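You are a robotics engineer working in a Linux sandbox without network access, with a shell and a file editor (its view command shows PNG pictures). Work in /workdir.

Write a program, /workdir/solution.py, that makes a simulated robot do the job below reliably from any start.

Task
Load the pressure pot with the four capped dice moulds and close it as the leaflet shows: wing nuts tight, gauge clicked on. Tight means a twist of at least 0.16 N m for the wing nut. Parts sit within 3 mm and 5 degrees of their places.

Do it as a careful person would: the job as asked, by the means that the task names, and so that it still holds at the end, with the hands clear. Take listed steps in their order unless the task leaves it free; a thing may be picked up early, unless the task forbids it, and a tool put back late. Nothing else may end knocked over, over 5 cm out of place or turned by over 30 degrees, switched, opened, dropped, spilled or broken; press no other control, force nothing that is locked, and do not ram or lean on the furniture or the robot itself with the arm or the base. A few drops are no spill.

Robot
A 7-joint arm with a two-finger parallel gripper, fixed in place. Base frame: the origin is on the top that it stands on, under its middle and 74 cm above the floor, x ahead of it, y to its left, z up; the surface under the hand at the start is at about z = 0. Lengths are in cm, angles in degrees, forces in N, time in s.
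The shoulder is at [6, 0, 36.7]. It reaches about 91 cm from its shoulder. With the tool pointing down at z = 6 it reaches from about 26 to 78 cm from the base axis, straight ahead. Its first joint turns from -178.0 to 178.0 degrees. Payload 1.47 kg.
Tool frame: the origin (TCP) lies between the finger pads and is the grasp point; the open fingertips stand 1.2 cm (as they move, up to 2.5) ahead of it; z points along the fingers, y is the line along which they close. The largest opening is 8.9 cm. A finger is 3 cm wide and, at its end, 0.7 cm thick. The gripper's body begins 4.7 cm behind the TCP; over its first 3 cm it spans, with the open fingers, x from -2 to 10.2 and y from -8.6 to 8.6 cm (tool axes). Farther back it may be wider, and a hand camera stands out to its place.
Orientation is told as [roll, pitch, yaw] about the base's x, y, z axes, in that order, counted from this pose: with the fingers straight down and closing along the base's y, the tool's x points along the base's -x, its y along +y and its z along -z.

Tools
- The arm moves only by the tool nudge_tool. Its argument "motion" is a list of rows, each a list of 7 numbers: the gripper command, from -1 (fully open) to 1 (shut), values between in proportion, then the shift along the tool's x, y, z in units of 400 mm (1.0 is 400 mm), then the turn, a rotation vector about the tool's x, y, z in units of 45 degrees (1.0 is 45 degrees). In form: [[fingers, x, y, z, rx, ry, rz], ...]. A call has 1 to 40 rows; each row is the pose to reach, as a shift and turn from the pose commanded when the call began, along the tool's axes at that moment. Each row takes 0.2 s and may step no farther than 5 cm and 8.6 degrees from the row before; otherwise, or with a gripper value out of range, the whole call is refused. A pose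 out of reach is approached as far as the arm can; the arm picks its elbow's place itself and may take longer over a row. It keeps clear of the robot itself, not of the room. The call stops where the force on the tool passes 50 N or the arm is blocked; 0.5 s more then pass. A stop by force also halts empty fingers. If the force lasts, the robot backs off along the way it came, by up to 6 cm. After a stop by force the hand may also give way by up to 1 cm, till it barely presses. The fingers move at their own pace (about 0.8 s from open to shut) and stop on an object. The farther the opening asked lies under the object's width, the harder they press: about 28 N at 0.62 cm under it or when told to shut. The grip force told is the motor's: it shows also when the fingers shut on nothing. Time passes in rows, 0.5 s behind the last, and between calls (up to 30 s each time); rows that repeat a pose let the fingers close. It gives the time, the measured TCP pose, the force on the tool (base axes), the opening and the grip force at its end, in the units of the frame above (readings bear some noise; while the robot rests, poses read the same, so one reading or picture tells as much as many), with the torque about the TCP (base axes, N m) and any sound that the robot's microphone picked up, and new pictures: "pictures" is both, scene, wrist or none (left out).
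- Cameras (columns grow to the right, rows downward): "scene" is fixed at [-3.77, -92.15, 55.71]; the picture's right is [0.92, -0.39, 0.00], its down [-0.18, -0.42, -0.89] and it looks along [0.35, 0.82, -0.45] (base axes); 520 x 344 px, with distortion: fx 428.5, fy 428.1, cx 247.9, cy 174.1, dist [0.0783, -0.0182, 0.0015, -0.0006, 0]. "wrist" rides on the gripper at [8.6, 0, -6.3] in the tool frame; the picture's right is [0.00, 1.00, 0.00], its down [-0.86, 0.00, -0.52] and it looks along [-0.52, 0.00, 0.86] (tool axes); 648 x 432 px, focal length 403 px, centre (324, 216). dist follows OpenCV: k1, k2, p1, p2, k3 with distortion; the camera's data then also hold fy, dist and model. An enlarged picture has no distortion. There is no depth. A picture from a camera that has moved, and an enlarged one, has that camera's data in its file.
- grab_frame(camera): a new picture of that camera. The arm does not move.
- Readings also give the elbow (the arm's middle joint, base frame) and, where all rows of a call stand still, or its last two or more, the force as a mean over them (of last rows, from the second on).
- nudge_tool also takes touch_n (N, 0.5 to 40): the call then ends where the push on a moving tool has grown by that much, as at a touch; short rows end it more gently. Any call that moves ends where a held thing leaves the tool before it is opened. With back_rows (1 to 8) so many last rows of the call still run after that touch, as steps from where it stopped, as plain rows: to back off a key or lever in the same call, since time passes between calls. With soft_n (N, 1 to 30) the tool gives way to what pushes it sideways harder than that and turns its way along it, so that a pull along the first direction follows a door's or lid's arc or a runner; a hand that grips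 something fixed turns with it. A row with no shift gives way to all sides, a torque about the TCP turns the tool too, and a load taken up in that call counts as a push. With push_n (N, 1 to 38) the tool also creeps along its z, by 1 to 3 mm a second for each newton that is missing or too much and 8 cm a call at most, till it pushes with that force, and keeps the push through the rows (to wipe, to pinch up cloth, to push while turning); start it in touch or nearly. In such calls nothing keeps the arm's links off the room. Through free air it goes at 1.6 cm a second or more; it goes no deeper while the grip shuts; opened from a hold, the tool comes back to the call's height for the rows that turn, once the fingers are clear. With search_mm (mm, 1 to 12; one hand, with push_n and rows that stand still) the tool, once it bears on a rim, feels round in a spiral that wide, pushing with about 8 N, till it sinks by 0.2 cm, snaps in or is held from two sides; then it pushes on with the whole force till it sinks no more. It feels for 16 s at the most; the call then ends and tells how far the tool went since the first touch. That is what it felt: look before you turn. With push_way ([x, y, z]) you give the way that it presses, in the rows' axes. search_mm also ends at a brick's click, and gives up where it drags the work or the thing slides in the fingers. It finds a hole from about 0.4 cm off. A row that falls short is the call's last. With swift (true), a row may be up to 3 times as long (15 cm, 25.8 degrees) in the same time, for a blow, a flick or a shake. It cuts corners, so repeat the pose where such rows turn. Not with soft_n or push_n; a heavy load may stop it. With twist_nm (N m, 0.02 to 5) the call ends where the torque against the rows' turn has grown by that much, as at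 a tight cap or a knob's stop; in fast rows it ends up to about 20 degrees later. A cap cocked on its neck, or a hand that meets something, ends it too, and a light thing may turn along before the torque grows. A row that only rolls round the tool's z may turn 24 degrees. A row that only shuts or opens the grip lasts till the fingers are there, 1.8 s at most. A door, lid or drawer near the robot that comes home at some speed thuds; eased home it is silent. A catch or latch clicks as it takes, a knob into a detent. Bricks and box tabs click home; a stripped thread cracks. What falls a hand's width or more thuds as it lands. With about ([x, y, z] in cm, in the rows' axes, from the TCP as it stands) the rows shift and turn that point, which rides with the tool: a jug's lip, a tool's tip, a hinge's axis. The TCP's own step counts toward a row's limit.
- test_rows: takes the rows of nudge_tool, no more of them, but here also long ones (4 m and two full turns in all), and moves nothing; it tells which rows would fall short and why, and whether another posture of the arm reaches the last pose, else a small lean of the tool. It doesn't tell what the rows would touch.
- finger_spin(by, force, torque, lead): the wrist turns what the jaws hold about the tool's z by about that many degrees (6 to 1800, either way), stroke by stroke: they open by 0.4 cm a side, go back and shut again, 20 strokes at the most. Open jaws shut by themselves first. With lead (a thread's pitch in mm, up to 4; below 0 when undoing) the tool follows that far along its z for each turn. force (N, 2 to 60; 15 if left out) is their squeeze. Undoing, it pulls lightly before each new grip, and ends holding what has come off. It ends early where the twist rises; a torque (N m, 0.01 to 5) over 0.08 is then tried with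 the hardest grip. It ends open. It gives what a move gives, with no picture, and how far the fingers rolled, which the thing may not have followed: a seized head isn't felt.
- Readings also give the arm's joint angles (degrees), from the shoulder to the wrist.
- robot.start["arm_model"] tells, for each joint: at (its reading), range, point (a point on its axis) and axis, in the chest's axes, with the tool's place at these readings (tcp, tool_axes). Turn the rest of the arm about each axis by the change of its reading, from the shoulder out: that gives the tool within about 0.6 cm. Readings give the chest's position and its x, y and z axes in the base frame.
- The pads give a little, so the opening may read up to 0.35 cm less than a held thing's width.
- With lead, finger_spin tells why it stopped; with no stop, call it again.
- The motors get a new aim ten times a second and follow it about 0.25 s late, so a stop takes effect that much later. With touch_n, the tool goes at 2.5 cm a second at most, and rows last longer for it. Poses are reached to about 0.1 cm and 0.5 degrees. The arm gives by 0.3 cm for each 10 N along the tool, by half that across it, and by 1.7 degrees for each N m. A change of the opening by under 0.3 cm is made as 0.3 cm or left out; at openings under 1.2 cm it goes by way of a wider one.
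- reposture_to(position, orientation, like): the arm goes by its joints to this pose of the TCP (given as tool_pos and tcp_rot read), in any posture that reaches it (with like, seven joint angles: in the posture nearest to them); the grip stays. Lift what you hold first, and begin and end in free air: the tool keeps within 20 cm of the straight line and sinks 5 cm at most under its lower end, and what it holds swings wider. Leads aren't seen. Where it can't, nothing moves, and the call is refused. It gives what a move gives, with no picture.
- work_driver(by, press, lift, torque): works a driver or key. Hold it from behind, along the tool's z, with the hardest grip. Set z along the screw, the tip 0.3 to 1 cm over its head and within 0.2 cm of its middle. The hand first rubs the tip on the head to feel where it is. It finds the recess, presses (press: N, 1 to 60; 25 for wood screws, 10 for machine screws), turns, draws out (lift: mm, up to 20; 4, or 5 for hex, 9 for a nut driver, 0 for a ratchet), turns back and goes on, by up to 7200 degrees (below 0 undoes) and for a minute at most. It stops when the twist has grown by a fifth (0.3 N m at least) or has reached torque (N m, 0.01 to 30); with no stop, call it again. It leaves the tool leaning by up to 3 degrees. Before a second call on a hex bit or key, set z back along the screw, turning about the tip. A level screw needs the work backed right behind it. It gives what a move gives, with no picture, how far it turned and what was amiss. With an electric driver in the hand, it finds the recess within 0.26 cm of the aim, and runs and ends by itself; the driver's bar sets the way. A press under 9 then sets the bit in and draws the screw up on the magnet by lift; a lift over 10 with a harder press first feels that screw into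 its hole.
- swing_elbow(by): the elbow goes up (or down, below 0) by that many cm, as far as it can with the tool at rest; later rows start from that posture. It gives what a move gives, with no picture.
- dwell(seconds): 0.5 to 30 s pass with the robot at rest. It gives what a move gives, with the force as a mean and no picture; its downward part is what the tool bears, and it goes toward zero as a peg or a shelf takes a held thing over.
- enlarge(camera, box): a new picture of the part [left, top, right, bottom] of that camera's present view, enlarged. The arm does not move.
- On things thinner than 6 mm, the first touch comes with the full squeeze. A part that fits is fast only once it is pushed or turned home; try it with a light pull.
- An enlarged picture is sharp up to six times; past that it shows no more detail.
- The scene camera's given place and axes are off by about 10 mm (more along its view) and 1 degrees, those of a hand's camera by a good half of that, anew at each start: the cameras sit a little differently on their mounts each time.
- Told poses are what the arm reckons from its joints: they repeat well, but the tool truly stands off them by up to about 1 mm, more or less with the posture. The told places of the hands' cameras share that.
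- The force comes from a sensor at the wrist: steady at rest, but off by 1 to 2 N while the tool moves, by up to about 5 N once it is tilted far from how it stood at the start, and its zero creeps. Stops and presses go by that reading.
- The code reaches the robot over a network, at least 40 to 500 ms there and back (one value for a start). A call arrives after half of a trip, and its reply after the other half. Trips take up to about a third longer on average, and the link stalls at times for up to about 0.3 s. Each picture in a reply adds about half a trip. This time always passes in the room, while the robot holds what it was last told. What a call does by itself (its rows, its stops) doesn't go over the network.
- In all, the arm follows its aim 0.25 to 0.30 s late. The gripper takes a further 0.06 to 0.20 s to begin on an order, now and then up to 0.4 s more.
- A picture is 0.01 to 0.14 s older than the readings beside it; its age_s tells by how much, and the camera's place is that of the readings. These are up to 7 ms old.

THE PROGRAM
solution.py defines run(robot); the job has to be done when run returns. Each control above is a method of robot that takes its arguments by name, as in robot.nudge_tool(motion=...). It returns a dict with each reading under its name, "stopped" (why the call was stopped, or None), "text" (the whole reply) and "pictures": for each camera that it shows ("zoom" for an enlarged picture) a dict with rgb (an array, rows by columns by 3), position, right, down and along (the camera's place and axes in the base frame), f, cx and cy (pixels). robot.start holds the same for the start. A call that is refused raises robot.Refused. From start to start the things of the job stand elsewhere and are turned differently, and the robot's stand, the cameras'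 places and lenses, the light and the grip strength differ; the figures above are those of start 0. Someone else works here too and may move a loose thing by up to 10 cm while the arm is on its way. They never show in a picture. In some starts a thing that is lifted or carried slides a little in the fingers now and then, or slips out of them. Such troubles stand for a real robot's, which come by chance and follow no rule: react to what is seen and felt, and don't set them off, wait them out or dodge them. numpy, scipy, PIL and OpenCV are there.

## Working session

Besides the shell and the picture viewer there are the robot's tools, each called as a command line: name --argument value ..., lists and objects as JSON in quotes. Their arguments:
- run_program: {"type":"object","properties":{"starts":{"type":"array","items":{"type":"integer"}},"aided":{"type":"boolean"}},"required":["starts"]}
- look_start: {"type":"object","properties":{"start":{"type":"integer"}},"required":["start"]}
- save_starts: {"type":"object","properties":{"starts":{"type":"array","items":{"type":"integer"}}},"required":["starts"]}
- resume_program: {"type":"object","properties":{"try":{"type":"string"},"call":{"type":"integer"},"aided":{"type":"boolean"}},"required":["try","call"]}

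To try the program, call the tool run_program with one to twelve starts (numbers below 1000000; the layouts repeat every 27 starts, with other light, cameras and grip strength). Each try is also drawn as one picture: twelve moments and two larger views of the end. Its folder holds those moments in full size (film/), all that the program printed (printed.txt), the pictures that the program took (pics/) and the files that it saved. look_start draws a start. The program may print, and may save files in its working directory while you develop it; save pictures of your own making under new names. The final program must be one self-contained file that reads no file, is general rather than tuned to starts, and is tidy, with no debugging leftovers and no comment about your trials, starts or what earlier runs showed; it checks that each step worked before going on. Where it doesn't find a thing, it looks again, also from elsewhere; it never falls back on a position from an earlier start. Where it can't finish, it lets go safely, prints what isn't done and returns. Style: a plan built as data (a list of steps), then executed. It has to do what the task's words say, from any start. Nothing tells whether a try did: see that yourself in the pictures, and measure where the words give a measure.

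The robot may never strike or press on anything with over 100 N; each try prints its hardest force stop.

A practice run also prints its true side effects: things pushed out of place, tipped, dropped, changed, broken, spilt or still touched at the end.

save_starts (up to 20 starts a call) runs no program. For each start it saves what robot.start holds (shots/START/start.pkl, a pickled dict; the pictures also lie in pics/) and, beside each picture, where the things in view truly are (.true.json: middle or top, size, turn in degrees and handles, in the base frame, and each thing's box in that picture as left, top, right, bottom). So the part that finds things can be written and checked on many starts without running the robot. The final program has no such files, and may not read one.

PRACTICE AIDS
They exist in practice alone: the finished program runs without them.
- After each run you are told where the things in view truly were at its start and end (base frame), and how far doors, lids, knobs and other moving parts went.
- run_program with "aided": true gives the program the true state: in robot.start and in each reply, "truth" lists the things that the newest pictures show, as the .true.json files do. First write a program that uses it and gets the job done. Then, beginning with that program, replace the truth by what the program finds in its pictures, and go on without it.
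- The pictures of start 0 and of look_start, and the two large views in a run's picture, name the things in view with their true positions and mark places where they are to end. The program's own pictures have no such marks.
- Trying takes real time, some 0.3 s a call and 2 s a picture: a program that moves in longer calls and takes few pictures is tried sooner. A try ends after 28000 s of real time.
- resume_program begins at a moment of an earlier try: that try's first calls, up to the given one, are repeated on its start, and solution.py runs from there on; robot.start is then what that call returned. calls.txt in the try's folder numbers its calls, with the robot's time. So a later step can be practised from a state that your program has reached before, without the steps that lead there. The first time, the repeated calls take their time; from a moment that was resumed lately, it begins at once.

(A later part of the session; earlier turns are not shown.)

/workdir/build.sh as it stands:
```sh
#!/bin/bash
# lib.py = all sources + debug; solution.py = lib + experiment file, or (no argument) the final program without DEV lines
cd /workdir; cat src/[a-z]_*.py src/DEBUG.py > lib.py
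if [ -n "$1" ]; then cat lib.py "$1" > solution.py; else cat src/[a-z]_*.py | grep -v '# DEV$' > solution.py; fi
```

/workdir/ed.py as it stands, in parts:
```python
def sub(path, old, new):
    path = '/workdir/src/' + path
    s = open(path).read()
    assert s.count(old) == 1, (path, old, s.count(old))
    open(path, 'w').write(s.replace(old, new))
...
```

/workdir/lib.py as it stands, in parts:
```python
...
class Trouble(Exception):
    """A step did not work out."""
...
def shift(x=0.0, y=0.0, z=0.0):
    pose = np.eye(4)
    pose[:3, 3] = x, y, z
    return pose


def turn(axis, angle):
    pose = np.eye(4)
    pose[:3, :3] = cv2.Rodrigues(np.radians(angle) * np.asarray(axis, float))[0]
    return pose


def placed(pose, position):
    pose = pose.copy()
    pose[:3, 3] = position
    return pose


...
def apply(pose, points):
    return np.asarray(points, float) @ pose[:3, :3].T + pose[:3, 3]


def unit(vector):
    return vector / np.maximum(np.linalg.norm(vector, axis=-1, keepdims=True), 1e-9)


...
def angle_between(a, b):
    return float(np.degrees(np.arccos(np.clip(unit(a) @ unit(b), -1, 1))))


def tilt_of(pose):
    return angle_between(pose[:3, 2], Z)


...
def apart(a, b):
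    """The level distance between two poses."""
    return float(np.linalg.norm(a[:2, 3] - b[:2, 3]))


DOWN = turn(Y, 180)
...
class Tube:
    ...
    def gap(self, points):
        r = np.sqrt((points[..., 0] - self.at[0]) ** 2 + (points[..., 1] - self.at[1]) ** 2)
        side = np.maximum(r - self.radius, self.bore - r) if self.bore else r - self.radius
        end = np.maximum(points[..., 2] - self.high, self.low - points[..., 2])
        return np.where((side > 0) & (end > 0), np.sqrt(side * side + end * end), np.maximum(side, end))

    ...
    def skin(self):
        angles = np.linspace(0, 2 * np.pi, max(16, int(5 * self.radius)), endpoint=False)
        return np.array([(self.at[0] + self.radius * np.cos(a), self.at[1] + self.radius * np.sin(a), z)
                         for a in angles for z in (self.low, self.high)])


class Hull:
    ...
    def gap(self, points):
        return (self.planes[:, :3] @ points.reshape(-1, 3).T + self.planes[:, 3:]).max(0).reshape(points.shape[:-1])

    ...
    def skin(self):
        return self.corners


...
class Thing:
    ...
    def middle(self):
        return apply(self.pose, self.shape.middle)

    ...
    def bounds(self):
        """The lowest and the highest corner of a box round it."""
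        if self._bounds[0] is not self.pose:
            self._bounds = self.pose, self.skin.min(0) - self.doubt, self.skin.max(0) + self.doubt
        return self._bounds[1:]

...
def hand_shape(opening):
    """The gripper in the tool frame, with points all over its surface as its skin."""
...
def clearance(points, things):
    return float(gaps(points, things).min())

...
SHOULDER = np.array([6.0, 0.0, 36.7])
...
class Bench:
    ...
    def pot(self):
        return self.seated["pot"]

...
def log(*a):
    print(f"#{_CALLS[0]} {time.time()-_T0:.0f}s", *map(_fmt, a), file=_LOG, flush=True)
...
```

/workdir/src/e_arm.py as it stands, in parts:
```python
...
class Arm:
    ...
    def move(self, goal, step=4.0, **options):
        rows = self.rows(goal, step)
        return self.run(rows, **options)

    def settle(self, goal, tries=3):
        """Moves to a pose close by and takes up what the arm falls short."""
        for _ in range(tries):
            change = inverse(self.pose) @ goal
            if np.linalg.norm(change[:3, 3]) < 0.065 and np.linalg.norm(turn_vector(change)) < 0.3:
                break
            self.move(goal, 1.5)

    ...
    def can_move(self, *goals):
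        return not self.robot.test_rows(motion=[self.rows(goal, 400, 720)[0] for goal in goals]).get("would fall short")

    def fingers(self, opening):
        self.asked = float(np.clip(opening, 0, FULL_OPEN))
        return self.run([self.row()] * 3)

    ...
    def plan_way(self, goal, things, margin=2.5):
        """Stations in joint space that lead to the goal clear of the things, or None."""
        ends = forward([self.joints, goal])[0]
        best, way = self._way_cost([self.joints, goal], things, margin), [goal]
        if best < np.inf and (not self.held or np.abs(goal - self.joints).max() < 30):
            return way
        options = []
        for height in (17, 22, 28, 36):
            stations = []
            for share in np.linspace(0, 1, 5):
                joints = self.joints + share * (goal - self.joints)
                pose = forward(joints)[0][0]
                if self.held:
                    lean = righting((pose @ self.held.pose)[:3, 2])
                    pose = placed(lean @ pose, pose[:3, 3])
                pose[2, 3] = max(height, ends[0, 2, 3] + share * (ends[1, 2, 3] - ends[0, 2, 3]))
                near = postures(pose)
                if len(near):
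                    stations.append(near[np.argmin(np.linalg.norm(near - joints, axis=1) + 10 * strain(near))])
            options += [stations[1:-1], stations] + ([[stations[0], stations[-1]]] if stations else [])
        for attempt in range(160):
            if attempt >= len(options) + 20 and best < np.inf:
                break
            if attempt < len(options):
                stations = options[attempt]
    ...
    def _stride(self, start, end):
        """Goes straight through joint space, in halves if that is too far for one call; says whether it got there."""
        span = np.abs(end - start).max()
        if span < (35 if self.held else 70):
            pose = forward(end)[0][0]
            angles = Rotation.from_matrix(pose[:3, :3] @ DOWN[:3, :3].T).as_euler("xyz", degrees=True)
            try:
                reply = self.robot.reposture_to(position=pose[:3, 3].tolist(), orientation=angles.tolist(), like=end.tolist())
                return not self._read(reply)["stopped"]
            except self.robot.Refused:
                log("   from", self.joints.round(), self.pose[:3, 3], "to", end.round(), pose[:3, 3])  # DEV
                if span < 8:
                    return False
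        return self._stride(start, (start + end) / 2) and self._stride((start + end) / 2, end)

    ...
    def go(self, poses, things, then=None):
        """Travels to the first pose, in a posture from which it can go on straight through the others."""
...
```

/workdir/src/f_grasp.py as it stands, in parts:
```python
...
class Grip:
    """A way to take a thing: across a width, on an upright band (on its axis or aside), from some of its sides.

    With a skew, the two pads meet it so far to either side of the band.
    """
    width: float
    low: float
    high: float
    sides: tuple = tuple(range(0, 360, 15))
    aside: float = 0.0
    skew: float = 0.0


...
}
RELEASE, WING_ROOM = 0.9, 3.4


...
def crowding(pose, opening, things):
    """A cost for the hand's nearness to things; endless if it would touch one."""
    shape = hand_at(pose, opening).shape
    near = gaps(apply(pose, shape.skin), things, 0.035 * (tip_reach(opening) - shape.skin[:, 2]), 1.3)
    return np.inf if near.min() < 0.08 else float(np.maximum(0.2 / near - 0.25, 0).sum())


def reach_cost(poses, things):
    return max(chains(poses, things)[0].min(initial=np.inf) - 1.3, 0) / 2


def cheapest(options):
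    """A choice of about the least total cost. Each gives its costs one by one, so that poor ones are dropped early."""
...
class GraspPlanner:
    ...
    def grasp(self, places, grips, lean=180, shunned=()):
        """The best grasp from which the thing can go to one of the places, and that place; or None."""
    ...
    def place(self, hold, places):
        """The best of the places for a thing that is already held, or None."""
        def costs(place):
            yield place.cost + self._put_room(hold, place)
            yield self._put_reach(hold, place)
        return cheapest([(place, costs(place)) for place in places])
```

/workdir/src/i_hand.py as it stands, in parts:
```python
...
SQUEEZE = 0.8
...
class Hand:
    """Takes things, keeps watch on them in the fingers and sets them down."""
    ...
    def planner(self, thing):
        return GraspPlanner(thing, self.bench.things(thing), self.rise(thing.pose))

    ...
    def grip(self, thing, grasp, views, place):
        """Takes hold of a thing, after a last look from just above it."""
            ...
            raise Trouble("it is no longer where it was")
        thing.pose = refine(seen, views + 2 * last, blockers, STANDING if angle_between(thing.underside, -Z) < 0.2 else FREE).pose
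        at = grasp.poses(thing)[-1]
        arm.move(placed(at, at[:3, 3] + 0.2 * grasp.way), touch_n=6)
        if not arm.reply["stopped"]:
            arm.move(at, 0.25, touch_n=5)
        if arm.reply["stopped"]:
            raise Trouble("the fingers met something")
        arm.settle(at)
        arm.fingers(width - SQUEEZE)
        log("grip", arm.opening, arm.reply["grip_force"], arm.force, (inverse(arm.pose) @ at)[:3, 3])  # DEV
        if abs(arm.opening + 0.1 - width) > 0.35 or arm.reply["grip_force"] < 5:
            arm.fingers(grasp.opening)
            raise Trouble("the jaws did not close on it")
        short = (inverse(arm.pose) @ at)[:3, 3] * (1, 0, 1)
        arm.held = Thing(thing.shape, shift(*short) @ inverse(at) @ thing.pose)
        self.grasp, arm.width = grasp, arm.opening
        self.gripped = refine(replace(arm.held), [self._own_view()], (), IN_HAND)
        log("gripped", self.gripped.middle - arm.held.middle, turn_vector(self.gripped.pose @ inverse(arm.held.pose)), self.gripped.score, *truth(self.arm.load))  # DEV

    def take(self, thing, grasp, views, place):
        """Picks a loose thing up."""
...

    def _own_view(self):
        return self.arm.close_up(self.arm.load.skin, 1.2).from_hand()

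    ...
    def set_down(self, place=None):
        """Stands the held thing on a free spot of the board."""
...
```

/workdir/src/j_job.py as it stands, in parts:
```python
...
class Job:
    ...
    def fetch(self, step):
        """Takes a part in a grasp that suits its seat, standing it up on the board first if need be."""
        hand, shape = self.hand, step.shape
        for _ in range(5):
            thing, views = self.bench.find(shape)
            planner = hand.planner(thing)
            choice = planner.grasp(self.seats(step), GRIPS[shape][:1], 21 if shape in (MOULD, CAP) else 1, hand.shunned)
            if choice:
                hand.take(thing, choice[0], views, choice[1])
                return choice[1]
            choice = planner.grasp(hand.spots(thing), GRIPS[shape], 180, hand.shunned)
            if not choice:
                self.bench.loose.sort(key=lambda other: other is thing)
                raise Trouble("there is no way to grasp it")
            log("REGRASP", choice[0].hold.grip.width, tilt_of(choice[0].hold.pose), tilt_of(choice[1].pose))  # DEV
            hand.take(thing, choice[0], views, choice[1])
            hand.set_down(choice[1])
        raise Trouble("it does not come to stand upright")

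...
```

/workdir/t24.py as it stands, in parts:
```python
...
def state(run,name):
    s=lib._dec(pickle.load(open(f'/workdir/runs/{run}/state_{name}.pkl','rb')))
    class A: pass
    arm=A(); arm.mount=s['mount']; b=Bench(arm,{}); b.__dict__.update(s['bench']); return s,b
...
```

```bash
cd /workdir && ls runs | tail -30; cat sl.sh; cat t24.py t26.py t28.py; cat off.py
```

```text
024_start2
024_start3
024_start4
024_start5
024_start6
024_start7
024_start8
024_start9
025_start8
026_start8
027_start11
027_start2
027_start3
027_start4
027_start5
027_start6
027_start7
027_start8
028_start11
028_start12
028_start14
028_start15
028_start17
028_start19
028_start2
028_start20
028_start25
028_start26
028_start4
028_start6
#!/bin/bash
# sl.sh RUN START [from-pattern] [n]: short log
f=$(ls -d /workdir/runs/$1_start$2)/log.txt
grep -vE "  fits|stroke|REFUSED|STATE|   from|creep|STOPPED nudge_tool stopped in row [0-9]+: the torque|travel True" $f | sed -E 's/^#([0-9]+) [0-9]+s /\1 /; s/stopped in row.*//; s/ tilt 0 yawerr/ y/; s/-0\.00/0/g; s/0\.00/0/g; s/\b0\././g' | awk -v p="${3:-.}" 'f||$0~p{f=1;print}' | head -${4:-60} | cut -c1-${5:-170}
from off import *
import lib
def state(run,name):
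    s=lib._dec(pickle.load(open(f'/workdir/runs/{run}/state_{name}.pkl','rb')))
    class A: pass
    arm=A(); arm.mount=s['mount']; b=Bench(arm,{}); b.__dict__.update(s['bench']); return s,b
if __name__=='__main__':
  for run,name in (('027_start7','wingnut4'),('027_start2','wingnut4'),('027_start2','wingnut3'),('027_start6','cap4')):
    try: s,b=state(run,name)
    except Exception as e: print(run,name,e); continue
    for t in b.loose: print(run,name,t.shape.name,t.middle,'tilt',round(tilt_of(t.pose)),'x',t.pose[:3,0],'y',t.pose[:3,1],'z',t.pose[:3,2],'low',t.skin[:,2].min().round(2),t.doubt)
from t24 import *
import collections
def why(pl,places,grips,lean=180):
    C=collections.Counter(); ok=[]
    for hold in (h for g in grips for h in holds(pl.thing.shape,g) if angle_between(-h.pose[:3,2],Z)<lean):
        re=[p for p in places if (p.pose@hold.pose)[2,2]<-.3]
        for side in hold.grip.sides:
            at=pl._tool(hold,side)
            if at[2,2]>=-.3: continue
            a=pl._shut_cost(hold,side)
            if a==np.inf: C['shut']+=1; continue
            if pl._way_in(hold,side)[0]==np.inf: C['way']+=1; continue
            if pl._pick_reach(hold,side)==np.inf: C['reach']+=1; continue
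            C['pick ok']+=1; ok.append((hold,side,re))
    print(C); return ok
if __name__=='__main__':
    s,b=state('027_start6','cap4'); cap=[t for t in b.loose if t.shape is CAP][0]
    print(b.board.pose[:3,3],bearing(b.board.pose[:3,0]),b.board.shape.skin.max(0),[(t.shape.name,t.doubt) for t in b.room])
    h=Hand(None,b); pl=h.planner(cap)
    ok=why(pl,h.spots(cap),GRIPS[CAP],45)
    for hold in holds(CAP,GRIPS[CAP][0]):
        if angle_between(-hold.pose[:3,2],Z)<31:
            for side in (0,):
                at=pl._tool(hold,side); sh=hand_at(at,4.0).shape; pts=apply(at,sh.skin); sl=0.035*(tip_reach(4)-sh.skin[:,2])
                print(round(90-bearing(-hold.pose[[0,2],2])),apply(hold.pose,(0,0,tip_reach(4))),{t.shape.name:round(float((t.gap(pts)-sl).min()),2) for t in pl.solid if (t.gap(pts)-sl).min()<1})
from t26 import *
def show(h,pl,r,t0):
    if not r: print('NONE',round(time.time()-t0,1)); return
    g,p=r; ho=g.hold; at=g.poses(pl.thing)[-1]; put=p.pose@ho.pose
    sg=lambda T: round(angle_between(-T[:3,2],Z)*np.sign(T[2,0]))
    print('w',ho.grip.width,'lean',round(90-bearing(-ho.pose[[0,2],2])),'tip',apply(ho.pose,(0,0,tip_reach(ho.grip.width))),'side',g.side,'open',g.opening,'pick',sg(at),'put',sg(put),'res',round(tilt_of(p.pose)),np.array(list(pl._costs(ho,g.side,p))).round(1),round(time.time()-t0,1))
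if __name__=='__main__':
  for run,name in (('027_start7','wingnut4'),('027_start2','wingnut4')):
    s,b=state(run,name); nut=[t for t in b.loose if t.shape is NUT][0]; h=Hand(None,b)
    for tilt in (90,121):
      for yaw in (0,):
        if tilt==90: nut.pose=rested(Thing(NUT,placed(turn(Z,90)@nut.pose,nut.pose[:3,3])),1).pose
        else: nut.pose=rested(Thing(NUT,shift(*nut.pose[:3,3])@turn(Z,yaw+10)@turn(X,121)),1).pose
        t0=time.time(); pl=h.planner(nut); print(run,tilt,nut.middle,end=' '); show(h,pl,pl.grasp(h.spots(nut),GRIPS[NUT]),t0)
import pickle,glob,sys,time
from lib import *
np.set_printoptions(precision=2,suppress=True,linewidth=220)
def mk(d,mount): return View(d['pic'],hand_at(d['pose'],d['opening']),mount)
def sheet(ims,cols,sc=1.0,name='m'):
    h,w=ims[0].shape[:2]; w,h=int(w*sc),int(h*sc); M=np.zeros((h*((len(ims)+cols-1)//cols),w*cols,3),np.uint8)
    for i,x in enumerate(ims): M[h*(i//cols):h*(i//cols+1),w*(i%cols):w*(i%cols+1)]=cv2.resize(x,(w,h),interpolation=cv2.INTER_AREA if sc<1 else cv2.INTER_CUBIC)
    cv2.imwrite(f'/workdir/pics/{name}.png',M[...,::-1])
def draw(v,things,blockers=(),col=(0,255,0),im=None):
    im=v.rgb.copy() if im is None else im
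    for t in things:
        for p in v.edges(t,[*blockers,v.hand])[1]: cv2.circle(im,tuple(np.round(p*16).astype(int)),10,col,-1,cv2.LINE_AA,4)
    return im
def datas():
    out={}
    for f in sorted(glob.glob('/workdir/runs/*/data.pkl')): out[int(f.split('start')[1].split('/')[0])]=f
    return out
def load(s): return pickle.load(open(datas()[s],'rb'))
def calib(s,d=None):
    d=d or load(s); mount=np.eye(4)
    V=[mk(x,mount) for x in d['cal']]; S=[mk(x,mount) for x in d['survey']]
    pot=[t for t in d['truth'] if t['name']=='pressure pot'][0]
    P=Thing(POT,shift(*pot['centre'][:2],1)@turn(Z,pot['yaw']))
    refine(P,V+S,leeway=STANDING,reaches=(2,.6,.3,.3,.25,.2,.2,.15,.1,.08,.06,.06),mount=True)
    return d,mount,P,V,S
def profile(items,rs,zs,n=72,signed=False,blur=0.8):
    """items: (view, pose, blockers(list of Things))"""
    a=np.linspace(0,2*np.pi,n,endpoint=False); R,Zz,A=np.meshgrid(rs,zs,a)
    pts=np.stack([R*np.cos(A),R*np.sin(A),Zz],-1); ways=np.stack([-np.sin(A),np.cos(A),0*A],-1)
    tot=0;cnt=0
    for v,pose,bl in items:
        p=apply(pose,pts); px=v.project(p); al=unit(v.project(p+.01*ways@pose[:3,:3].T)-px); nm=al[...,::-1]*(1,-1)
        ok=v.within(px)
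        for b in bl: ok&=~b.hides(p.reshape(-1,3),v.eye).reshape(ok.shape)
        g=px.reshape(len(zs),-1,2).astype(np.float32)
        gx,gy=[cv2.remap(sl,g,None,cv2.INTER_CUBIC).reshape(*R.shape,3) for sl in [x.astype(np.float32)/16 for x in v.slopes]]
        ac=gx*nm[...,:1]+gy*nm[...,1:]
        st=np.linalg.norm(ac,axis=-1); st=np.log1p(st/3)
        if signed: st=st*np.sign(ac.sum(-1))
        tot=tot+(st*ok).sum(-1); cnt=cnt+ok.sum(-1)
    return tot/np.maximum(cnt,1)
def peaks(M,rs,zs,k=12):
    from scipy.ndimage import maximum_filter
    A=np.abs(M); m=(A==maximum_filter(A,5)); i,j=np.nonzero(m); o=np.argsort(-A[i,j])[:k]
    return [(round(rs[j[q]],2),round(zs[i[q]],2),round(float(M[i[q],j[q]]),2)) for q in o]
def showprof(M,rs,zs,sc=6):
    A=(255*(M-M.min())/(M.max()-M.min())).astype(np.uint8)[::-1]
    im=cv2.applyColorMap(cv2.resize(A,None,fx=sc,fy=sc,interpolation=cv2.INTER_CUBIC),cv2.COLORMAP_VIRIDIS)[...,::-1].copy()
    for r in np.arange(np.ceil(rs[0]*2)/2,rs[-1],.5):
        x=int((r-rs[0])/(rs[1]-rs[0])*sc+sc/2); cv2.line(im,(x,0),(x,8),(255,255,255)); cv2.putText(im,f'{r:.1f}',(x-10,20),0,.35,(255,255,255))
    for z in np.arange(np.ceil(zs[0]*2)/2,zs[-1],.5):
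        y=int((zs[-1]-z)/(zs[1]-zs[0])*sc+sc/2); cv2.line(im,(0,y),(8,y),(255,255,255)); cv2.putText(im,f'{z:.1f}',(10,y+3),0,.35,(255,255,255))
    return im
import json
def fromfile(f,mount):
    p=json.load(open(f[:-3]+'json')); p['rgb']=cv2.imread(f)[...,::-1]
    return View(p,hand_at(shift(0,0,500),8.8),mount)
def fl(L): return [tuple(float(y) for y in x) for x in L]
SH={'mould carrier':CARRIER,'dice mould':MOULD,'mould cap':CAP,'pot cover':COVER,'wing nut':NUT,'pressure gauge':GAUGE,'pressure pot':POT}
def tpose(t,tilt=False):
    sh=SH[t['name']]; return Thing(sh,shift(*(np.array(t['centre'])-sh.middle))@turn(Z,t['yaw']))

def rounds(f):
    mount,out=pickle.load(open(f,'rb')); res=[]
    for t,vs in out:
        V=[]
        for d in vs:
            v=object.__new__(View); v.__dict__.update(d); v.hand=hand_at(d['hand'],8.88); v.mount=mount; v._maps={}; V.append(v)
        res.append((t,V))
    return mount,res
```

```bash
cd /workdir && sed -n 1,200p runs/028_start14/log.txt | cut -c1-220 | grep -n "" | sed -n 1,60p
```

```text
1:#2 2s   travel False None [79, -50, -59, 133, -41, 81, -140] [42, 2, 34]
2:#36 58s pot [26.54 -9.94 1.00] -90.01 0.81 moved [0.12 -0.04] 0.13 mount [-0.40 0.15 -0.66] [0.43 0.51 0.27] | err [0.04 0.06 -0.05] tilt 0 yawerr -0.01
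3:#44 84s pot [26.53 -9.94 1.00] -89.95 0.79 moved [-0.01 -0.00] 0.06 mount [-0.36 0.09 -0.60] [0.33 0.45 0.19] | err [0.03 0.06 -0.05] tilt 0 yawerr 0.05
4:#52 259s survey [('cov', 37, -48, 0.57), ('car', 23, 11, 0.7), ('mou', 19, 22, 0.7), ('mou', 33, 39, 0.69), ('mou', 26, 25, 0.65), ('mou', 19, 29, 0.65), ('cap', 38, 22, 0.76), ('cap', 36, 32, 0.75), ('cap', 38, 12, 0.75
5:#52 259s HARD mould cap [48.3, 19.3, 1.4] 26 1
6:#52 259s HARD wing nut [11.5, -35.4, 1.2] 8 1
7:#52 259s HARD wing nut [11.7, -45.4, 1.3] 19 1
8:#52 259s ===== cap
9:#59 287s   fits [(0.33, 0.33, 5), (0.36, 0.29, 0), (0.85, 0.85, 26), (0.28, 0.21, 0), (0.34, 0.27, 0)]
10:#59 287s inspect cap 2 [48.28 19.35 1.33] tilt 26.30 score 0.85 | err [-0.02 0.05 -0.07] tilt 26 yawerr -0.00
11:#59 296s REGRASP 4.00 pick 14.99 put 15.00 res 0.00 cpu 4.96
12:#67 308s hover [-0.03 -0.02 -0.00] 0.92 | err [-0.04 0.03 -0.07] tilt 26 yawerr -0.00
13:#70 313s grip 3.80 16.00 [0.46 -0.52 0.23] [-0.03 0.01 0.02]
14:#71 314s gripped [-0.14 -0.01 0.13] [-0.10 -0.65 0.03] 0.78 | err [0.05 0.03 -0.05] tilt 26 yawerr 0.00
15:#73 320s   travel False None [3, 36, 23, 112, -19, 51, -114] [49, 20, 9]
16:#74 324s   travel False None [3, 36, 23, 112, -19, 51, -114] [49, 20, 9]
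17:#75 328s   travel False None [3, 36, 23, 112, -19, 51, -114] [49, 20, 9]
18:#76 332s   travel False None [3, 36, 23, 112, -19, 51, -114] [49, 20, 9]
19:#77 334s TROUBLE there is no way to its place
20:#77 335s   travel False None [3, 36, 23, 112, -19, 51, -114] [49, 20, 9]
21:#78 339s   travel False None [3, 36, 23, 112, -19, 51, -114] [49, 20, 9]
22:#79 342s   travel False None [3, 36, 23, 112, -19, 51, -114] [49, 20, 9]
23:#80 345s   travel False None [3, 36, 23, 112, -19, 51, -114] [49, 20, 9]
24:#81 347s TROUBLE there is no way to its place
25:#81 349s   travel False None [3, 36, 23, 112, -19, 51, -114] [49, 20, 9]
26:#85 356s REFUSED reposture_to it found no way there; nothing moved
27:#85 356s    from [20.00 23.00 32.00 120.00 -79.00 -13.00 -91.00] [32.19 54.79 28.35] to [28.00 17.00 37.00 124.00 -110.00 -45.00 -78.00] [4.79 48.39 33.31]
28:#92 369s   travel True 2 [-39, 31, -15, 122, -132, -26, -95] [38, -26, 9]
29:#95 370s in hand [-0.01 -0.00 0.00] [-0.08 -0.03 0.02] 0.80 | err [0.08 0.04 0.00] tilt 0 yawerr -0.00
30:#112 398s   fits [(0.88, 0.88, 0), (1.01, 0.86, 0)]
31:#112 398s inspect cap 2 [39.01 -26.11 1.90] tilt 0.00 score 0.86 | err [0.01 -0.01 -0.00] tilt 0 yawerr 0.00
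32:#112 398s UP after 2
33:#112 398s ===== wing nut
34:#119 411s   fits [(0.64, 0.64, 8), (0.6, 0.53, 0), (0.3, 0.6, 173)]
35:#119 411s inspect wing nut 2 [11.57 -35.41 1.18] tilt 7.61 score 0.64 | err [0.07 -0.01 -0.02] tilt 8 yawerr -3.11
36:#119 412s REGRASP 3.95 pick 7.61 put 0.00 res 0.00 cpu 1.39
37:#126 424s hover [0.03 0.01 -0.00] 0.69 | err [0.10 -0.00 -0.02] tilt 8 yawerr -2.35
38:#132 431s grip 3.96 27.80 [-0.30 -0.22 -0.05] [-0.00 -0.08 0.02]
39:#133 431s gripped [-0.01 -0.04 -0.03] [-0.09 -0.41 0.05] 0.76 | err [0.02 0.04 -0.06] tilt 7 yawerr -1.06
40:#143 446s   travel True 3 [2, 41, -69, 142, 65, 42, 60] [17, -36, 10]
41:#146 448s in hand [-0.02 0.02 -0.01] [-0.03 -0.04 0.05] 0.80 | err [-0.04 -0.00 -0.06] tilt 1 yawerr -0.90
42:#157 463s   fits [(0.77, 0.77, 1), (0.84, 0.69, 0)]
43:#157 463s inspect wing nut 2 [16.58 -36.46 2.10] tilt 0.00 score 0.69 | err [-0.02 0.04 -0.00] tilt 0 yawerr -0.64
44:#157 463s UP after 1
45:#157 463s ===== wing nut
46:#164 475s   fits [(0.54, 0.54, 11), (0.46, 0.39, 0), (0.75, 0.75, 19), (0.46, 0.39, 0)]
47:#164 475s inspect wing nut 2 [11.76 -45.41 1.24] tilt 19.17 score 0.75 | err [0.06 -0.01 -0.06] tilt 19 yawerr 0.04
48:#164 478s REGRASP 3.95 pick 16.17 put 5.00 res 0.00 cpu 2.33
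49:#169 487s hover [-0.02 -0.00 0.00] 0.79 | err [0.04 -0.01 -0.06] tilt 19 yawerr -0.25
50:#175 494s grip 3.92 24.30 [-0.18 -0.31 -0.40] [-0.00 0.01 0.04]
51:#176 494s gripped [-0.02 -0.04 -0.02] [0.07 -1.37 -0.07] 0.77 | err [0.03 0.00 -0.06] tilt 17 yawerr -0.39
52:#182 504s   travel True 4 [-80, 29, 0, 120, 9, 30, 93] [16, -50, 10]
53:#185 506s in hand [-0.07 -0.02 0.07] [0.01 -0.49 -0.04] 0.82 | err [0.01 0.02 -0.02] tilt 1 yawerr -0.22
54:#196 525s   fits [(0.77, 0.77, 1), (0.92, 0.77, 0)]
55:#196 525s inspect wing nut 2 [16.66 -49.96 2.10] tilt 0.00 score 0.77 | err [0.06 0.04 -0.00] tilt 0 yawerr 0.22
56:#196 525s UP after 1
57:#196 525s END
```

```bash
cd /workdir && ls runs/028_start15/*.pkl runs/028_start20/*.pkl runs/028_start2/*.pkl runs/028_start25/*.pkl runs/028_start26/*.pkl; for s in 2 25 26 20; do echo "--- $s"; ./sl.sh 028 $s HARD 40 190; done
```

```text
runs/028_start15/state_nograsp0.pkl
runs/028_start15/state_nograsp2.pkl
runs/028_start2/state_nograsp2.pkl
runs/028_start20/state_nograsp1.pkl
runs/028_start20/state_nograsp2.pkl
runs/028_start25/state_nograsp2.pkl
runs/028_start26/state_nograsp2.pkl
--- 2
59 HARD wing nut [19.3, -56.6, .7] 121 1
59 ===== wing nut
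68 inspect wing nut 2 [19.43 -56.56 .73] tilt 121.00 score .61 | err [.13 .04 .03] tilt 121 yawerr .53
68 REGRASP 4.00 pick 1.00 put 30 res 90 cpu 4.37
73 hover [-.01 .08 0] .80 | err [.12 .12 .03] tilt 121 yawerr .40
79 grip 4.00 27.60 [-.49 -.03 .05] [-.06 .06 .03]
80 gripped [.06 -.05 -.06] [.04 -1.06 .03] .84 | err [.07 .10 .01] tilt 119 yawerr .10
89 in hand [.01 .01 -.05] [.09 -.11 0] .86 | err [.18 -.01 -.04] tilt 89 yawerr .75
104 inspect wing nut 2 [29.52 -30.50 1.84] tilt 90 score .76 | err [.12 0 .04] tilt 90 yawerr -.87
104 REGRASP 3.95 pick .07 put 65.00 res 25.00 cpu 2.53
109 hover [-.02 .01 0] .80 | err [.10 .02 .04] tilt 90 yawerr -.95
112 grip 3.32 5.70 [.01 -.49 4.40] [-.08 -.10 .28]
113 TROUBLE the jaws did not close on it
121 inspect wing nut 2 [29.54 -30.47 1.84] tilt 90 score .61 | err [.04 .03 .04] tilt 90 yawerr -.03
121 NO GRASP
121 END
--- 25
58 HARD mould cap [32.3, 35.5, 1.1] 9 1
58 HARD wing nut [10.7, -48.3, .8] 90 1
58 ===== cap
65 inspect cap 2 [32.26 35.51 .97] tilt 8.61 score .76 | err [-.04 .01 -.13] tilt 9 yawerr 0
65 REGRASP 4.00 pick 21.41 put 30 res 0 cpu 3.48
75 hover [.03 .08 0] .84 | err [-.02 .09 -.13] tilt 9 yawerr 0
81 grip 3.87 16.00 [.08 .03 .06] [-.02 0 .03]
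82 gripped [-.11 -.02 .08] [-.21 -.25 .12] .64 | err [-.02 .03 -.06] tilt 9 yawerr 0
96 in hand [-.01 -.04 .02] [-.14 -.09 .08] .77 | err [-.02 -.02 -.05] tilt 1 yawerr 0
109 inspect cap 2 [28.01 -30.95 1.90] tilt 0 score .75 | err [-.09 .05 0] y 0
109 UP after 1
109 ===== wing nut
116 inspect wing nut 2 [10.62 -48.28 .84] tilt 90 score .64 | err [-.08 .02 .04] tilt 90 yawerr -.71
116 REGRASP 3.95 pick .07 put 65.00 res 25.00 cpu 2.61
123 hover [-.05 -.04 0] .77 | err [-.13 -.01 .04] tilt 90 yawerr -.88
129 grip 3.37 4.00 [.25 .58 3.77] [.02 .10 .22]
130 TROUBLE the jaws did not close on it
138 inspect wing nut 2 [10.61 -48.64 .84] tilt 90 score .67 | err [.01 .06 .04] tilt 90 yawerr .09
138 REGRASP 3.95 pick .07 put 65.00 res 25.00 cpu 2.10
144 hover [-.09 -.09 0] .75 | err [-.07 -.03 .04] tilt 90 yawerr -.11
150 grip 3.37 2.70 [.09 .75 3.24] [.02 .10 .23]
151 TROUBLE the jaws did not close on it
159 inspect wing nut 2 [10.62 -48.90 .84] tilt 90 score .64 | err [.02 .10 .04] tilt 90 yawerr -.01
159 NO GRASP
159 END
--- 26
58 HARD wing nut [23.4, -25.9, .7] 121 1
58 ===== wing nut
66 inspect wing nut 2 [23.35 -25.95 .73] tilt 121.00 score .72 | err [-.05 -.05 .03] tilt 121 yawerr .30
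66 REGRASP 4.00 pick 1.00 put 30 res 90 cpu 4.14
71 hover [-.02 0 0] .73 | err [-.08 -.05 .03] tilt 121 yawerr .16
74 grip 4.00 27.70 [-.03 .01 -.06] [.04 -.01 0]
75 gripped [-.02 -.03 .01] [.10 -1.32 -.07] .78 | err [.04 -.04 .03] tilt 120 yawerr -.20
84 in hand [.06 .02 -.08] [.05 .98 -.07] .85 | err [.04 .01 0] tilt 89 yawerr 0
97 inspect wing nut 2 [39.90 2.44 1.84] tilt 90 score .69 | err [0 -.06 .04] tilt 90 yawerr .08
97 REGRASP 3.95 pick .07 put 65.00 res 25.00 cpu 2.43
105 hover [.05 .05 0] .77 | err [.05 -.01 .03] tilt 90 yawerr -.13
110 grip 3.27 7.10 [-.39 -1.25 6.17] [-.14 .04 .32]
111 TROUBLE the jaws did not close on it
120 inspect wing nut 2 [40 2.84 1.84] tilt 90 score .73 | err [0 .04 .04] tilt 90 yawerr -.16
120 NO GRASP
120 END
--- 20
62 HARD mould cap [47.9, 33.7, 1.5] 38 1
62 HARD wing nut [12.0, -14.7, 1.6] 51 1
62 HARD wing nut [9.9, -33.1, .7] 121 1
62 HARD wing nut [10.9, -43.8, .8] 90 1
62 ===== cap
71 inspect cap 2 [47.88 33.78 1.59] tilt 37.80 score .76 | err [-.02 .08 .09] tilt 38 yawerr 0
71 REGRASP 4.00 pick 32.80 put 5.00 res 0 cpu 2.60
77 hover [.10 -.03 0] .77 | err [.08 .05 .08] tilt 38 yawerr 0
83 grip 3.83 13.60 [.05 -.34 -.07] [.03 -.05 -.03]
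84 gripped [-.24 -.07 .15] [.02 -2.14 .01] .78 | err [.10 -.09 .02] tilt 39 yawerr 0
86   travel False None [48, 61, -28, 70, 38, 88, 13] [49, 34, 8]
87   travel False None [48, 61, -28, 70, 38, 88, 13] [49, 34, 8]
88   travel False None [48, 61, -28, 70, 38, 88, 13] [49, 34, 8]
100 in hand [.03 .02 -.01] [0 .28 0] .81 | err [-.04 .01 -.01] tilt 1 yawerr 0
112 inspect cap 2 [22.35 -28.24 1.90] tilt 0 score .87 | err [-.05 -.04 0] y 0
112 UP after 1
112 ===== wing nut
120 inspect wing nut 2 [12.09 -14.68 1.57] tilt 51.22 score .82 | err [.09 .02 -.03] tilt 51 yawerr -1.08
120 REGRASP .38 pick 29.02 put 55.00 res 25.00 cpu 5.47
131   travel False 4 [29, 49, -68, 144, -141, -40, -70] [18, -15, 10]
145   travel False 4 [-36, 28, 15, 144, 143, -40, 6] [17, -16, 10]
152   travel False 2 [-52, 29, 37, 149, 128, -50, 22] [17, -16, 12]
153   travel False None [-52, 28, 37, 149, 128, -49, 22] [17, -16, 12]
154 TROUBLE there is no way to it
163   travel False 1 [-93, -21, 37, 175, 32, 29, -22] [16, -20, 12]
173 inspect wing nut 2 [12.05 -14.63 1.55] tilt 50.78 score .78 | err [.05 .07 -.05] tilt 51 yawerr -.76
173 REGRASP .38 pick 19.67 put 39.00 res 31.00 cpu 6.21
179   travel False 1 [78, 46, -86, 172, 57, 46, -72] [16, -14, 10]
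180   travel False None [78, 46, -86, 172, 57, 46, -72] [16, -14, 10]
190   travel False 2 [4, -14, -55, 171, -50, 38, -3] [17, -17, 10]
196   travel False 1 [15, -25, -69, 173, -61, 47, 5] [16, -15, 10]
197 TROUBLE there is no way to it
204 inspect wing nut 2 [12.12 -14.65 1.57] tilt 51.02 score .81 | err [.12 .05 -.03] tilt 51 yawerr -.92
204 NO GRASP
204 ===== wing nut
212 inspect wing nut 2 [9.87 -33.05 .73] tilt 121.00 score .78 | err [-.03 .05 .03] tilt 121 yawerr .39
212 REGRASP 4.00 pick 1.00 put 30 res 90 cpu 2.58
219 hover [-.02 0 0] .82 | err [-.05 .04 .03] tilt 121 yawerr .35
222 grip 3.99 22.50 [-.18 -.25 .47] [0 -.03 .01]
223 gripped [.03 -.08 -.08] [-.05 -4.35 0] .82 | err [-.15 -.08 -.07] tilt 118 yawerr -.50
```

```bash
cd /workdir && cat > t30.py <<'EOF'
from t28 import *
for run,name in (('028_start15','nograsp0'),('028_start15','nograsp2'),('028_start20','nograsp1'),('028_start20','nograsp2')):
    s,b=state(run,name); nut=b.loose[0]
    print(run,name,nut.shape.name,nut.middle,'tilt',round(tilt_of(nut.pose)),'x',nut.pose[:3,0],'y',nut.pose[:3,1],'z',nut.pose[:3,2],'low',nut.skin[:,2].min().round(2))
    print('  board',b.board.bounds, 'pot',b.pot.pose[:3,3],[(t.shape.name,t.middle.round(1)) for t in b.loose[1:] if apart(t.pose,nut.pose)<15])
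EOF
./build.sh x4.py; python t30.py; ./sl.sh 028 15 HARD 60 190; ./sl.sh 028 20 "^223" 40 190; grep -E "REFUSED|  from" runs/028_start20/log.txt | grep from | cut -c1-230 | tail -22
```

```text
028_start15 nograsp0 wing nut [ 10.84 -22.56   0.84] tilt 90 x [ 0.08 -0.95  0.31] y [-0.03  0.31  0.95] z [-1.   -0.09  0.  ] low -0.0
  board (array([ 12.7, -53.9,   0. ]), array([47.1, 34.1,  1. ])) pot [26.5  -9.99  1.  ] [('wing nut', array([ 24.4, -25.4,   2.1]))]
028_start15 nograsp2 wing nut [ 24.43 -47.69   1.66] tilt 92 x [-0.68  0.65 -0.35] y [-0.22  0.27  0.94] z [ 0.7   0.71 -0.04] low 0.74
  board (array([ 12.7, -53.9,   0. ]), array([47.1, 34.1,  1. ])) pot [26.5  -9.99  1.  ] [('cap', array([ 23.7, -38.3,   1.9])), ('wing nut', array([ 13.6, -50.8,   2.1]))]
028_start20 nograsp1 wing nut [ 10.84 -44.21   0.84] tilt 90 x [ 0.   -0.95 -0.31] y [ 0.   -0.31  0.95] z [-1. -0. -0.] low -0.0
  board (array([ 12.7, -43.9,   0. ]), array([47.1, 44.1,  1. ])) pot [26.49  0.03  1.  ] []
028_start20 nograsp2 wing nut [ 12.12 -14.65   1.57] tilt 51 x [-0.63 -0.07 -0.77] y [ 0.03 -1.    0.06] z [-0.78  0.01  0.63] low 0.01
  board (array([ 12.7, -43.9,   0. ]), array([47.1, 44.1,  1. ])) pot [26.49  0.03  1.  ] [('wing nut', array([ 18.8, -15.8,   2.1])), ('wing nut', array([12.8, -7.4,  2.1]))]
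61 HARD mould cap [45.8, 35.0, 1.4] 33 1
61 HARD dice mould [36.1, 35.7, 2.0] 19 1
61 HARD wing nut [10.2, -29.8, .7] 121 1
61 HARD wing nut [10.8, -22.6, .8] 90 1
61 ===== cap
68 inspect cap 2 [45.77 35.01 1.36] tilt 33.52 score .83 | err [-.03 .01 -.04] tilt 33 yawerr 0
68 REGRASP 4.00 pick 28.52 put 5.00 res 0 cpu 2.70
78 hover [.01 .01 0] .92 | err [-.02 .02 -.04] tilt 33 yawerr 0
84 grip 3.81 17.30 [-.26 .24 -.05] [.02 0 -.01]
85 gripped [-.19 .01 .12] [.01 -1.08 0] .79 | err [-.02 .01 -.04] tilt 33 yawerr 0
99 in hand [.01 .01 .04] [.01 -.10 0] .78 | err [.04 .02 -.04] y 0
110 inspect cap 2 [23.73 -38.26 1.90] tilt 0 score .83 | err [-.07 .04 0] y 0
110 UP after 1
110 ===== mould
123 inspect mould 2 [36.04 35.70 1.94] tilt 18.52 score .86 | err [-.06 0 -.06] tilt 19 yawerr .02
123 REGRASP 4.00 pick 18.52 put 0 res 0 cpu 2.65
133 hover [.05 .03 0] .93 | err [-.01 .04 -.06] tilt 19 yawerr -.03
138 grip 3.85 20.90 [-.22 .08 .08] [0 -.04 .04]
139 gripped [-.27 .03 .16] [.02 -.78 0] .74 | err [.03 .02 0] tilt 19 yawerr .21
152 in hand [.03 -.01 -.02] [.02 .22 -.01] .68 | err [-.01 .05 -.01] y -.10
163 inspect mould 2 [42.16 29.62 2.50] tilt 0 score .88 | err [-.04 .02 0] y .10
163 UP after 1
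163 ===== wing nut
175 inspect wing nut 2 [10.22 -29.75 .73] tilt 121.00 score .76 | err [.02 .05 .03] tilt 121 yawerr .38
175 REGRASP 4.00 pick 1.00 put 30 res 90 cpu 3.22
180 hover [.01 -.02 0] .83 | err [.03 .04 .03] tilt 121 yawerr -.13
183 grip 4.00 27.90 [-.41 .32 -.19] [-.03 0 0]
184 gripped [-.04 .03 .03] [.02 -1.77 .03] .84 | err [.02 .05 .03] tilt 120 yawerr 1.00
196 in hand [.12 -.01 -.10] [.04 .98 0] .86 | err [-.01 .01 .05] tilt 89 yawerr 1.15
207 inspect wing nut 2 [24.44 -47.72 1.84] tilt 90 score .62 | err [-.06 -.02 .04] tilt 90 yawerr 1.37
207 REGRASP 3.95 pick .07 put 65.00 res 25.00 cpu 2.39
215 hover [.04 .01 0] .75 | err [-.01 -.01 .04] tilt 90 yawerr 1.30
220 grip 3.26 3.90 [-.31 -.56 2.97] [.03 -.16 .31]
221 TROUBLE the jaws did not close on it
229 inspect wing nut 2 [24.43 -47.69 1.66] tilt 92.38 score .76 | err [-.07 -.09 -.14] tilt 90 yawerr .50
229 NO GRASP
229 ===== wing nut
237 inspect wing nut 2 [10.84 -22.56 .84] tilt 90 score .75 | err [.04 .04 .04] tilt 90 yawerr -.03
237 NO GRASP
237 END
223 gripped [.03 -.08 -.08] [-.05 -4.35 0] .82 | err [-.15 -.08 -.07] tilt 118 yawerr -.50
232 in hand [.06 -.02 -.07] [-.10 1.46 .11] .82 | err [.11 .03 .06] tilt 87 yawerr -1.00
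244 inspect wing nut 2 [41.47 -13.41 1.84] tilt 90 score .74 | err [-.03 -.01 .04] tilt 90 yawerr .26
244 REGRASP 3.95 pick 10 put 69.00 res 31.00 cpu 3.60
250 hover [-.05 0 0] .76 | err [-.07 -.01 .04] tilt 90 yawerr .36
254 grip 3.93 17.70 [.43 .51 .39] [-.02 0 .06]
255 gripped [-.07 -.05 -.06] [.06 1.00 -.02] .81 | err [.04 0 .03] tilt 90 yawerr -.33
267 in hand [.02 -.04 .02] [.05 -.36 -.02] .83 | err [-.01 0 -.02] tilt 31 yawerr -.32
281 inspect wing nut 2 [40.47 -13.24 2.10] tilt 0 score .72 | err [-.03 -.04 0] y .19
281 UP after 2
281 ===== wing nut
288 inspect wing nut 2 [10.88 -43.76 .84] tilt 90 score .68 | err [-.02 .04 .04] tilt 90 yawerr -1.35
288 REGRASP 3.95 pick .07 put 65.00 res 25.00 cpu 1.86
294 hover [.01 -.05 0] .77 | err [-.01 -.01 .04] tilt 90 yawerr -1.46
298 grip 3.27 4.20 [-.04 .54 3.67] [.04 .14 .30]
299 TROUBLE the jaws did not close on it
309 inspect wing nut 2 [10.84 -44.21 .84] tilt 90 score .68 | err [-.06 -.01 .04] tilt 90 yawerr -.81
309 NO GRASP
309 END
#131 377s    from [29.00 49.00 -68.00 144.00 -141.00 -40.00 -70.00] [18.17 -15.17 9.98] to [27.00 51.00 -66.00 145.00 -141.00 -41.00 -75.00] [16.39 -14.13 9.41]
#139 390s    from [-27.00 18.00 3.00 139.00 129.00 -42.00 -26.00] [23.45 -26.31 16.27] to [-40.00 29.00 18.00 144.00 144.00 -40.00 12.00] [16.39 -14.13 9.41]
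#141 392s    from [-33.00 24.00 11.00 142.00 136.00 -41.00 -7.00] [19.85 -20.55 12.09] to [-40.00 29.00 18.00 144.00 144.00 -40.00 12.00] [16.39 -14.13 9.41]
#143 393s    from [-37.00 26.00 15.00 143.00 140.00 -41.00 3.00] [18.07 -17.40 10.55] to [-40.00 29.00 18.00 144.00 144.00 -40.00 12.00] [16.39 -14.13 9.41]
#145 394s    from [-36.00 28.00 15.00 144.00 143.00 -40.00 6.00] [17.16 -15.77 9.88] to [-40.00 29.00 18.00 144.00 144.00 -40.00 12.00] [16.39 -14.13 9.41]
#148 398s    from [-33.00 12.00 32.00 154.00 120.00 -58.00 8.00] [22.60 -20.36 21.35] to [-60.00 35.00 40.00 147.00 130.00 -48.00 27.00] [16.39 -14.13 9.41]
#150 399s    from [-45.00 24.00 35.00 150.00 125.00 -52.00 18.00] [18.68 -18.22 14.80] to [-60.00 35.00 40.00 147.00 130.00 -48.00 27.00] [16.39 -14.13 9.41]
#152 400s    from [-52.00 29.00 37.00 149.00 128.00 -50.00 22.00] [17.34 -16.33 11.92] to [-60.00 35.00 40.00 147.00 130.00 -48.00 27.00] [16.39 -14.13 9.41]
#157 408s    from [-70.00 2.00 34.00 161.00 82.00 -7.00 -6.00] [25.84 -26.65 12.91] to [-100.00 -25.00 42.00 176.00 29.00 36.00 -27.00] [12.62 -18.04 12.22]
#159 409s    from [-84.00 -11.00 37.00 169.00 52.00 14.00 -13.00] [22.53 -24.11 13.21] to [-100.00 -25.00 42.00 176.00 29.00 36.00 -27.00] [12.62 -18.04 12.22]
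#161 409s    from [-90.00 -18.00 38.00 173.00 39.00 24.00 -20.00] [18.31 -21.42 12.60] to [-100.00 -25.00 42.00 176.00 29.00 36.00 -27.00] [12.62 -18.04 12.22]
#163 410s    from [-93.00 -21.00 37.00 175.00 32.00 29.00 -22.00] [15.60 -19.84 12.30] to [-100.00 -25.00 42.00 176.00 29.00 36.00 -27.00] [12.62 -18.04 12.22]
#175 434s    from [70.00 42.00 -89.00 167.00 44.00 48.00 -68.00] [17.46 -15.23 10.94] to [80.00 49.00 -85.00 174.00 63.00 47.00 -75.00] [15.81 -14.03 9.64]
#177 435s    from [74.00 44.00 -87.00 170.00 52.00 46.00 -71.00] [16.68 -14.30 10.08] to [80.00 49.00 -85.00 174.00 63.00 47.00 -75.00] [15.81 -14.03 9.64]
#179 437s    from [78.00 46.00 -86.00 172.00 57.00 46.00 -72.00] [16.31 -14.05 9.81] to [80.00 49.00 -85.00 174.00 63.00 47.00 -75.00] [15.81 -14.03 9.64]
#184 445s    from [25.00 3.00 -75.00 140.00 -24.00 35.00 -22.00] [30.65 -35.97 20.98] to [2.00 -17.00 -54.00 175.00 -54.00 39.00 0.00] [15.81 -14.03 9.64]
#186 446s    from [12.00 -6.00 -63.00 158.00 -38.00 37.00 -12.00] [22.45 -24.78 13.18] to [2.00 -17.00 -54.00 175.00 -54.00 39.00 0.00] [15.81 -14.03 9.64]
#188 448s    from [9.00 -12.00 -60.00 166.00 -46.00 38.00 -6.00] [19.04 -19.22 11.15] to [2.00 -17.00 -54.00 175.00 -54.00 39.00 0.00] [15.81 -14.03 9.64]
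#190 449s    from [4.00 -14.00 -55.00 171.00 -50.00 38.00 -3.00] [17.46 -16.59 10.36] to [2.00 -17.00 -54.00 175.00 -54.00 39.00 0.00] [15.81 -14.03 9.64]
#192 449s    from [4.00 -14.00 -55.00 171.00 -50.00 38.00 -3.00] [17.45 -16.59 10.35] to [21.00 -31.00 -77.00 173.00 -68.00 53.00 9.00] [15.81 -14.03 9.64]
#194 450s    from [10.00 -21.00 -64.00 172.00 -57.00 44.00 2.00] [16.69 -15.65 10.40] to [21.00 -31.00 -77.00 173.00 -68.00 53.00 9.00] [15.81 -14.03 9.64]
#196 451s    from [15.00 -25.00 -69.00 173.00 -61.00 47.00 5.00] [16.19 -14.93 10.13] to [21.00 -31.00 -77.00 173.00 -68.00 53.00 9.00] [15.81 -14.03 9.64]
```

```bash
cd /workdir && cat > e40.py <<'EOF'
from ed import *
sub('e_arm.py', "        for height in (17, 22, 28, 36):\n", "        for reach, height in itertools.product((np.inf, 33), (17, 22, 28, 36)):\n")
sub('e_arm.py', """                pose[2, 3] = max(height, ends[0, 2, 3] + share * (ends[1, 2, 3] - ends[0, 2, 3]))
""", """                out = pose[:2, 3] - SHOULDER[:2]
                pose[:2, 3] -= unit(out) * max(np.linalg.norm(out) - reach, 0)
                pose[2, 3] = max(height, ends[0, 2, 3] + share * (ends[1, 2, 3] - ends[0, 2, 3]))
""")
sub('e_arm.py', """                if span < 8:
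                    return False
""", """                if span < 8:
                    return self.can_move(pose) and not self.move(pose, 2.0, touch_n=10)["stopped"]
""")
sub('e_arm.py', '''"""Goes straight through joint space, in halves if that is too far for one call; says whether it got there."""''',
 '''"""Goes straight through joint space, in halves if need be and by rows close to the robot; says whether it got there."""''')
sub('i_hand.py', """        arm.settle(at)
        arm.fingers(width - SQUEEZE)
""", """        arm.settle(at)
        if grasp.hold.grip.skew:
            arm.move(shift(z=-0.35) @ at, 0.2)
        arm.fingers(width - SQUEEZE)
""")
sub('f_grasp.py', "    With a skew, the two pads meet it so far to either side of the band.\n",
 "    With a skew, the two pads meet it so far to either side of the band, and the fingertips sweep the ground.\n")
sub('f_grasp.py', """        return cheapest([(place, costs(place)) for place in places])""", """        return cheapest([(place, costs(place)) for place in places])

    def _shove_costs(self, way, poses):
        thing = self.thing
        yield max(12 - min(other.gap(thing.middle + way + 7 * Z) for other in self.others if other.bounds[1][2] > 2), 0)
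        yield 0 if all(clearance(thing.skin + share * way + 0.3 * Z, self.others) > -0.15 for share in (0.3, 0.6, 1)) else np.inf
        yield angle_between(-poses[0][:3, 2], Z) / 45
        for pose, things in zip(poses, [self.solid + [thing]] * 3 + [self.solid] * 3):
            yield crowding(pose, 0, things) / 3
        yield reach_cost(poses, self.others)

    def shove(self, frame):
        \"\"\"The shut hand's poses that push the thing toward open room, along a direction of a frame; or None.\"\"\"
        thing, skin, options = self.thing, hand_shape(0.0).skin, []
        for spin, lean in itertools.product(range(0, 360, 45), range(-45, 46, 15)):
            attitude = placed(frame, 0) @ turn(Z, spin) @ turn(Y, lean) @ DOWN
            points = apply(attitude, skin)
            tip = np.r_[points[points[:, 2] < points[:, 2].min() + 0.8, :2].mean(0), points[:, 2].min()]
            for heading, up in itertools.product(range(0, 360, 30), (Z, -attitude[:3, 2])):
                way = (frame @ turn(Z, heading))[:3, 0]
                behind = thing.middle - way * (((thing.middle - thing.skin) @ way).max() + 2)
                start = placed(attitude, np.r_[behind[:2], thing.skin[:, 2].min() + 0.35] - tip)
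                offsets = self.rise * up, self.rise / 2 * up, 0 * up, SHOVE / 2 * way, SHOVE * way, SHOVE * way + self.rise * up
                poses = [shift(*offset) @ start for offset in offsets]
                options.append((poses, self._shove_costs((SHOVE - 1) * way, poses)))
        return cheapest(options)""")
sub('f_grasp.py', "RELEASE, WING_ROOM = 0.9, 3.4\n", "RELEASE, WING_ROOM, SHOVE = 0.9, 3.4, 8.0\n")
sub('i_hand.py', """    def _own_view(self):""", """    def shove(self, thing):
        \"\"\"Pushes a loose thing that cannot be grasped where it lies some way aside.\"\"\"
        arm, bench, self.shunned = self.arm, self.bench, []
        poses = self.planner(thing).shove(bench.board.pose)
        arm.fingers(0)
        if not poses or not arm.go(poses, bench.things()):
            bench.loose.sort(key=lambda other: other is thing)
            raise Trouble("there is no way to grasp it")
        if arm.move(poses[2], 0.5, touch_n=5)["stopped"]:
            raise Trouble("the fingers met something")
        arm.move(poses[4], 0.5, touch_n=8)
        way = (arm.pose - poses[2])[:3, 3]
        log("SHOVE", way, arm.reply["stopped"], 180 - tilt_of(arm.pose))  # DEV
        thing.pose, thing.doubt = shift(*way - unit(way)) @ thing.pose, 0.6
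        arm.move(shift(*-0.5 * unit(way)) @ arm.pose)
        arm.free = arm.move(shift(*way) @ poses[0], 2.0, touch_n=10)["tool_pos"]

    def _own_view(self):""")
sub('j_job.py', """            if not choice:
                self.bench.loose.sort(key=lambda other: other is thing)
                raise Trouble("there is no way to grasp it")
            log("REGRASP", choice[0].hold.grip.width, tilt_of(choice[0].hold.pose), tilt_of(choice[1].pose))  # DEV
            hand.take(thing, choice[0], views, choice[1])
            hand.set_down(choice[1])
""", """            if choice:
                log("REGRASP", choice[0].hold.grip.width, tilt_of(choice[0].hold.pose), tilt_of(choice[1].pose))  # DEV
                hand.take(thing, choice[0], views, choice[1])
                hand.set_down(choice[1])
            else:
                hand.shove(thing)
""")
EOF
python e40.py && ./build.sh x4.py && cat > t31.py <<'EOF'
from t28 import *
for run,name in (('028_start15','nograsp0'),('028_start20','nograsp1'),('028_start20','nograsp2')):
    s,b=state(run,name); nut=b.loose[0]; h=Hand(None,b); t0=time.time()
    P=h.planner(nut).shove(b.board.pose)
    print(run,nut.middle,round(time.time()-t0,1))
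    if P: print('  z',P[0][:3,2],'x',P[0][:3,0],[p[:3,3].round(1) for p in P],np.array(list(h.planner(nut)._shove_costs((P[4]-P[2])[:3,3]*7/8,P))))
EOF
python t31.py
```

```text
028_start15 [ 10.84 -22.56   0.84] 2.2
  z [ 0.    0.26 -0.97] x [-0.   -0.97 -0.26] [array([ 10.8, -19. ,   8.1]), array([ 10.8, -19. ,   5.6]), array([ 10.8, -19. ,   3.1]), array([ 10.8, -23. ,   3.1]), array([ 10.8, -27. ,   3.1]), array([ 10.8, -27. ,   8.1])] [0.22 0.   0.33 0.02 0.   0.2  0.17 0.17 0.   0.  ]
028_start20 [ 10.84 -44.21   0.84] 0.4
  z [ 0.26 -0.   -0.97] x [-0.97  0.   -0.26] [array([ 12.3, -47.4,   8.1]), array([ 12.3, -47.4,   5.6]), array([ 12.3, -47.4,   3.1]), array([ 10.3, -43.9,   3.1]), array([  8.3, -40.5,   3.1]), array([  8.3, -40.5,   8.1])] [0.   0.   0.33 0.   0.   0.14 0.24 0.11 0.   0.  ]
028_start20 [ 12.12 -14.65   1.57] 4.6
```

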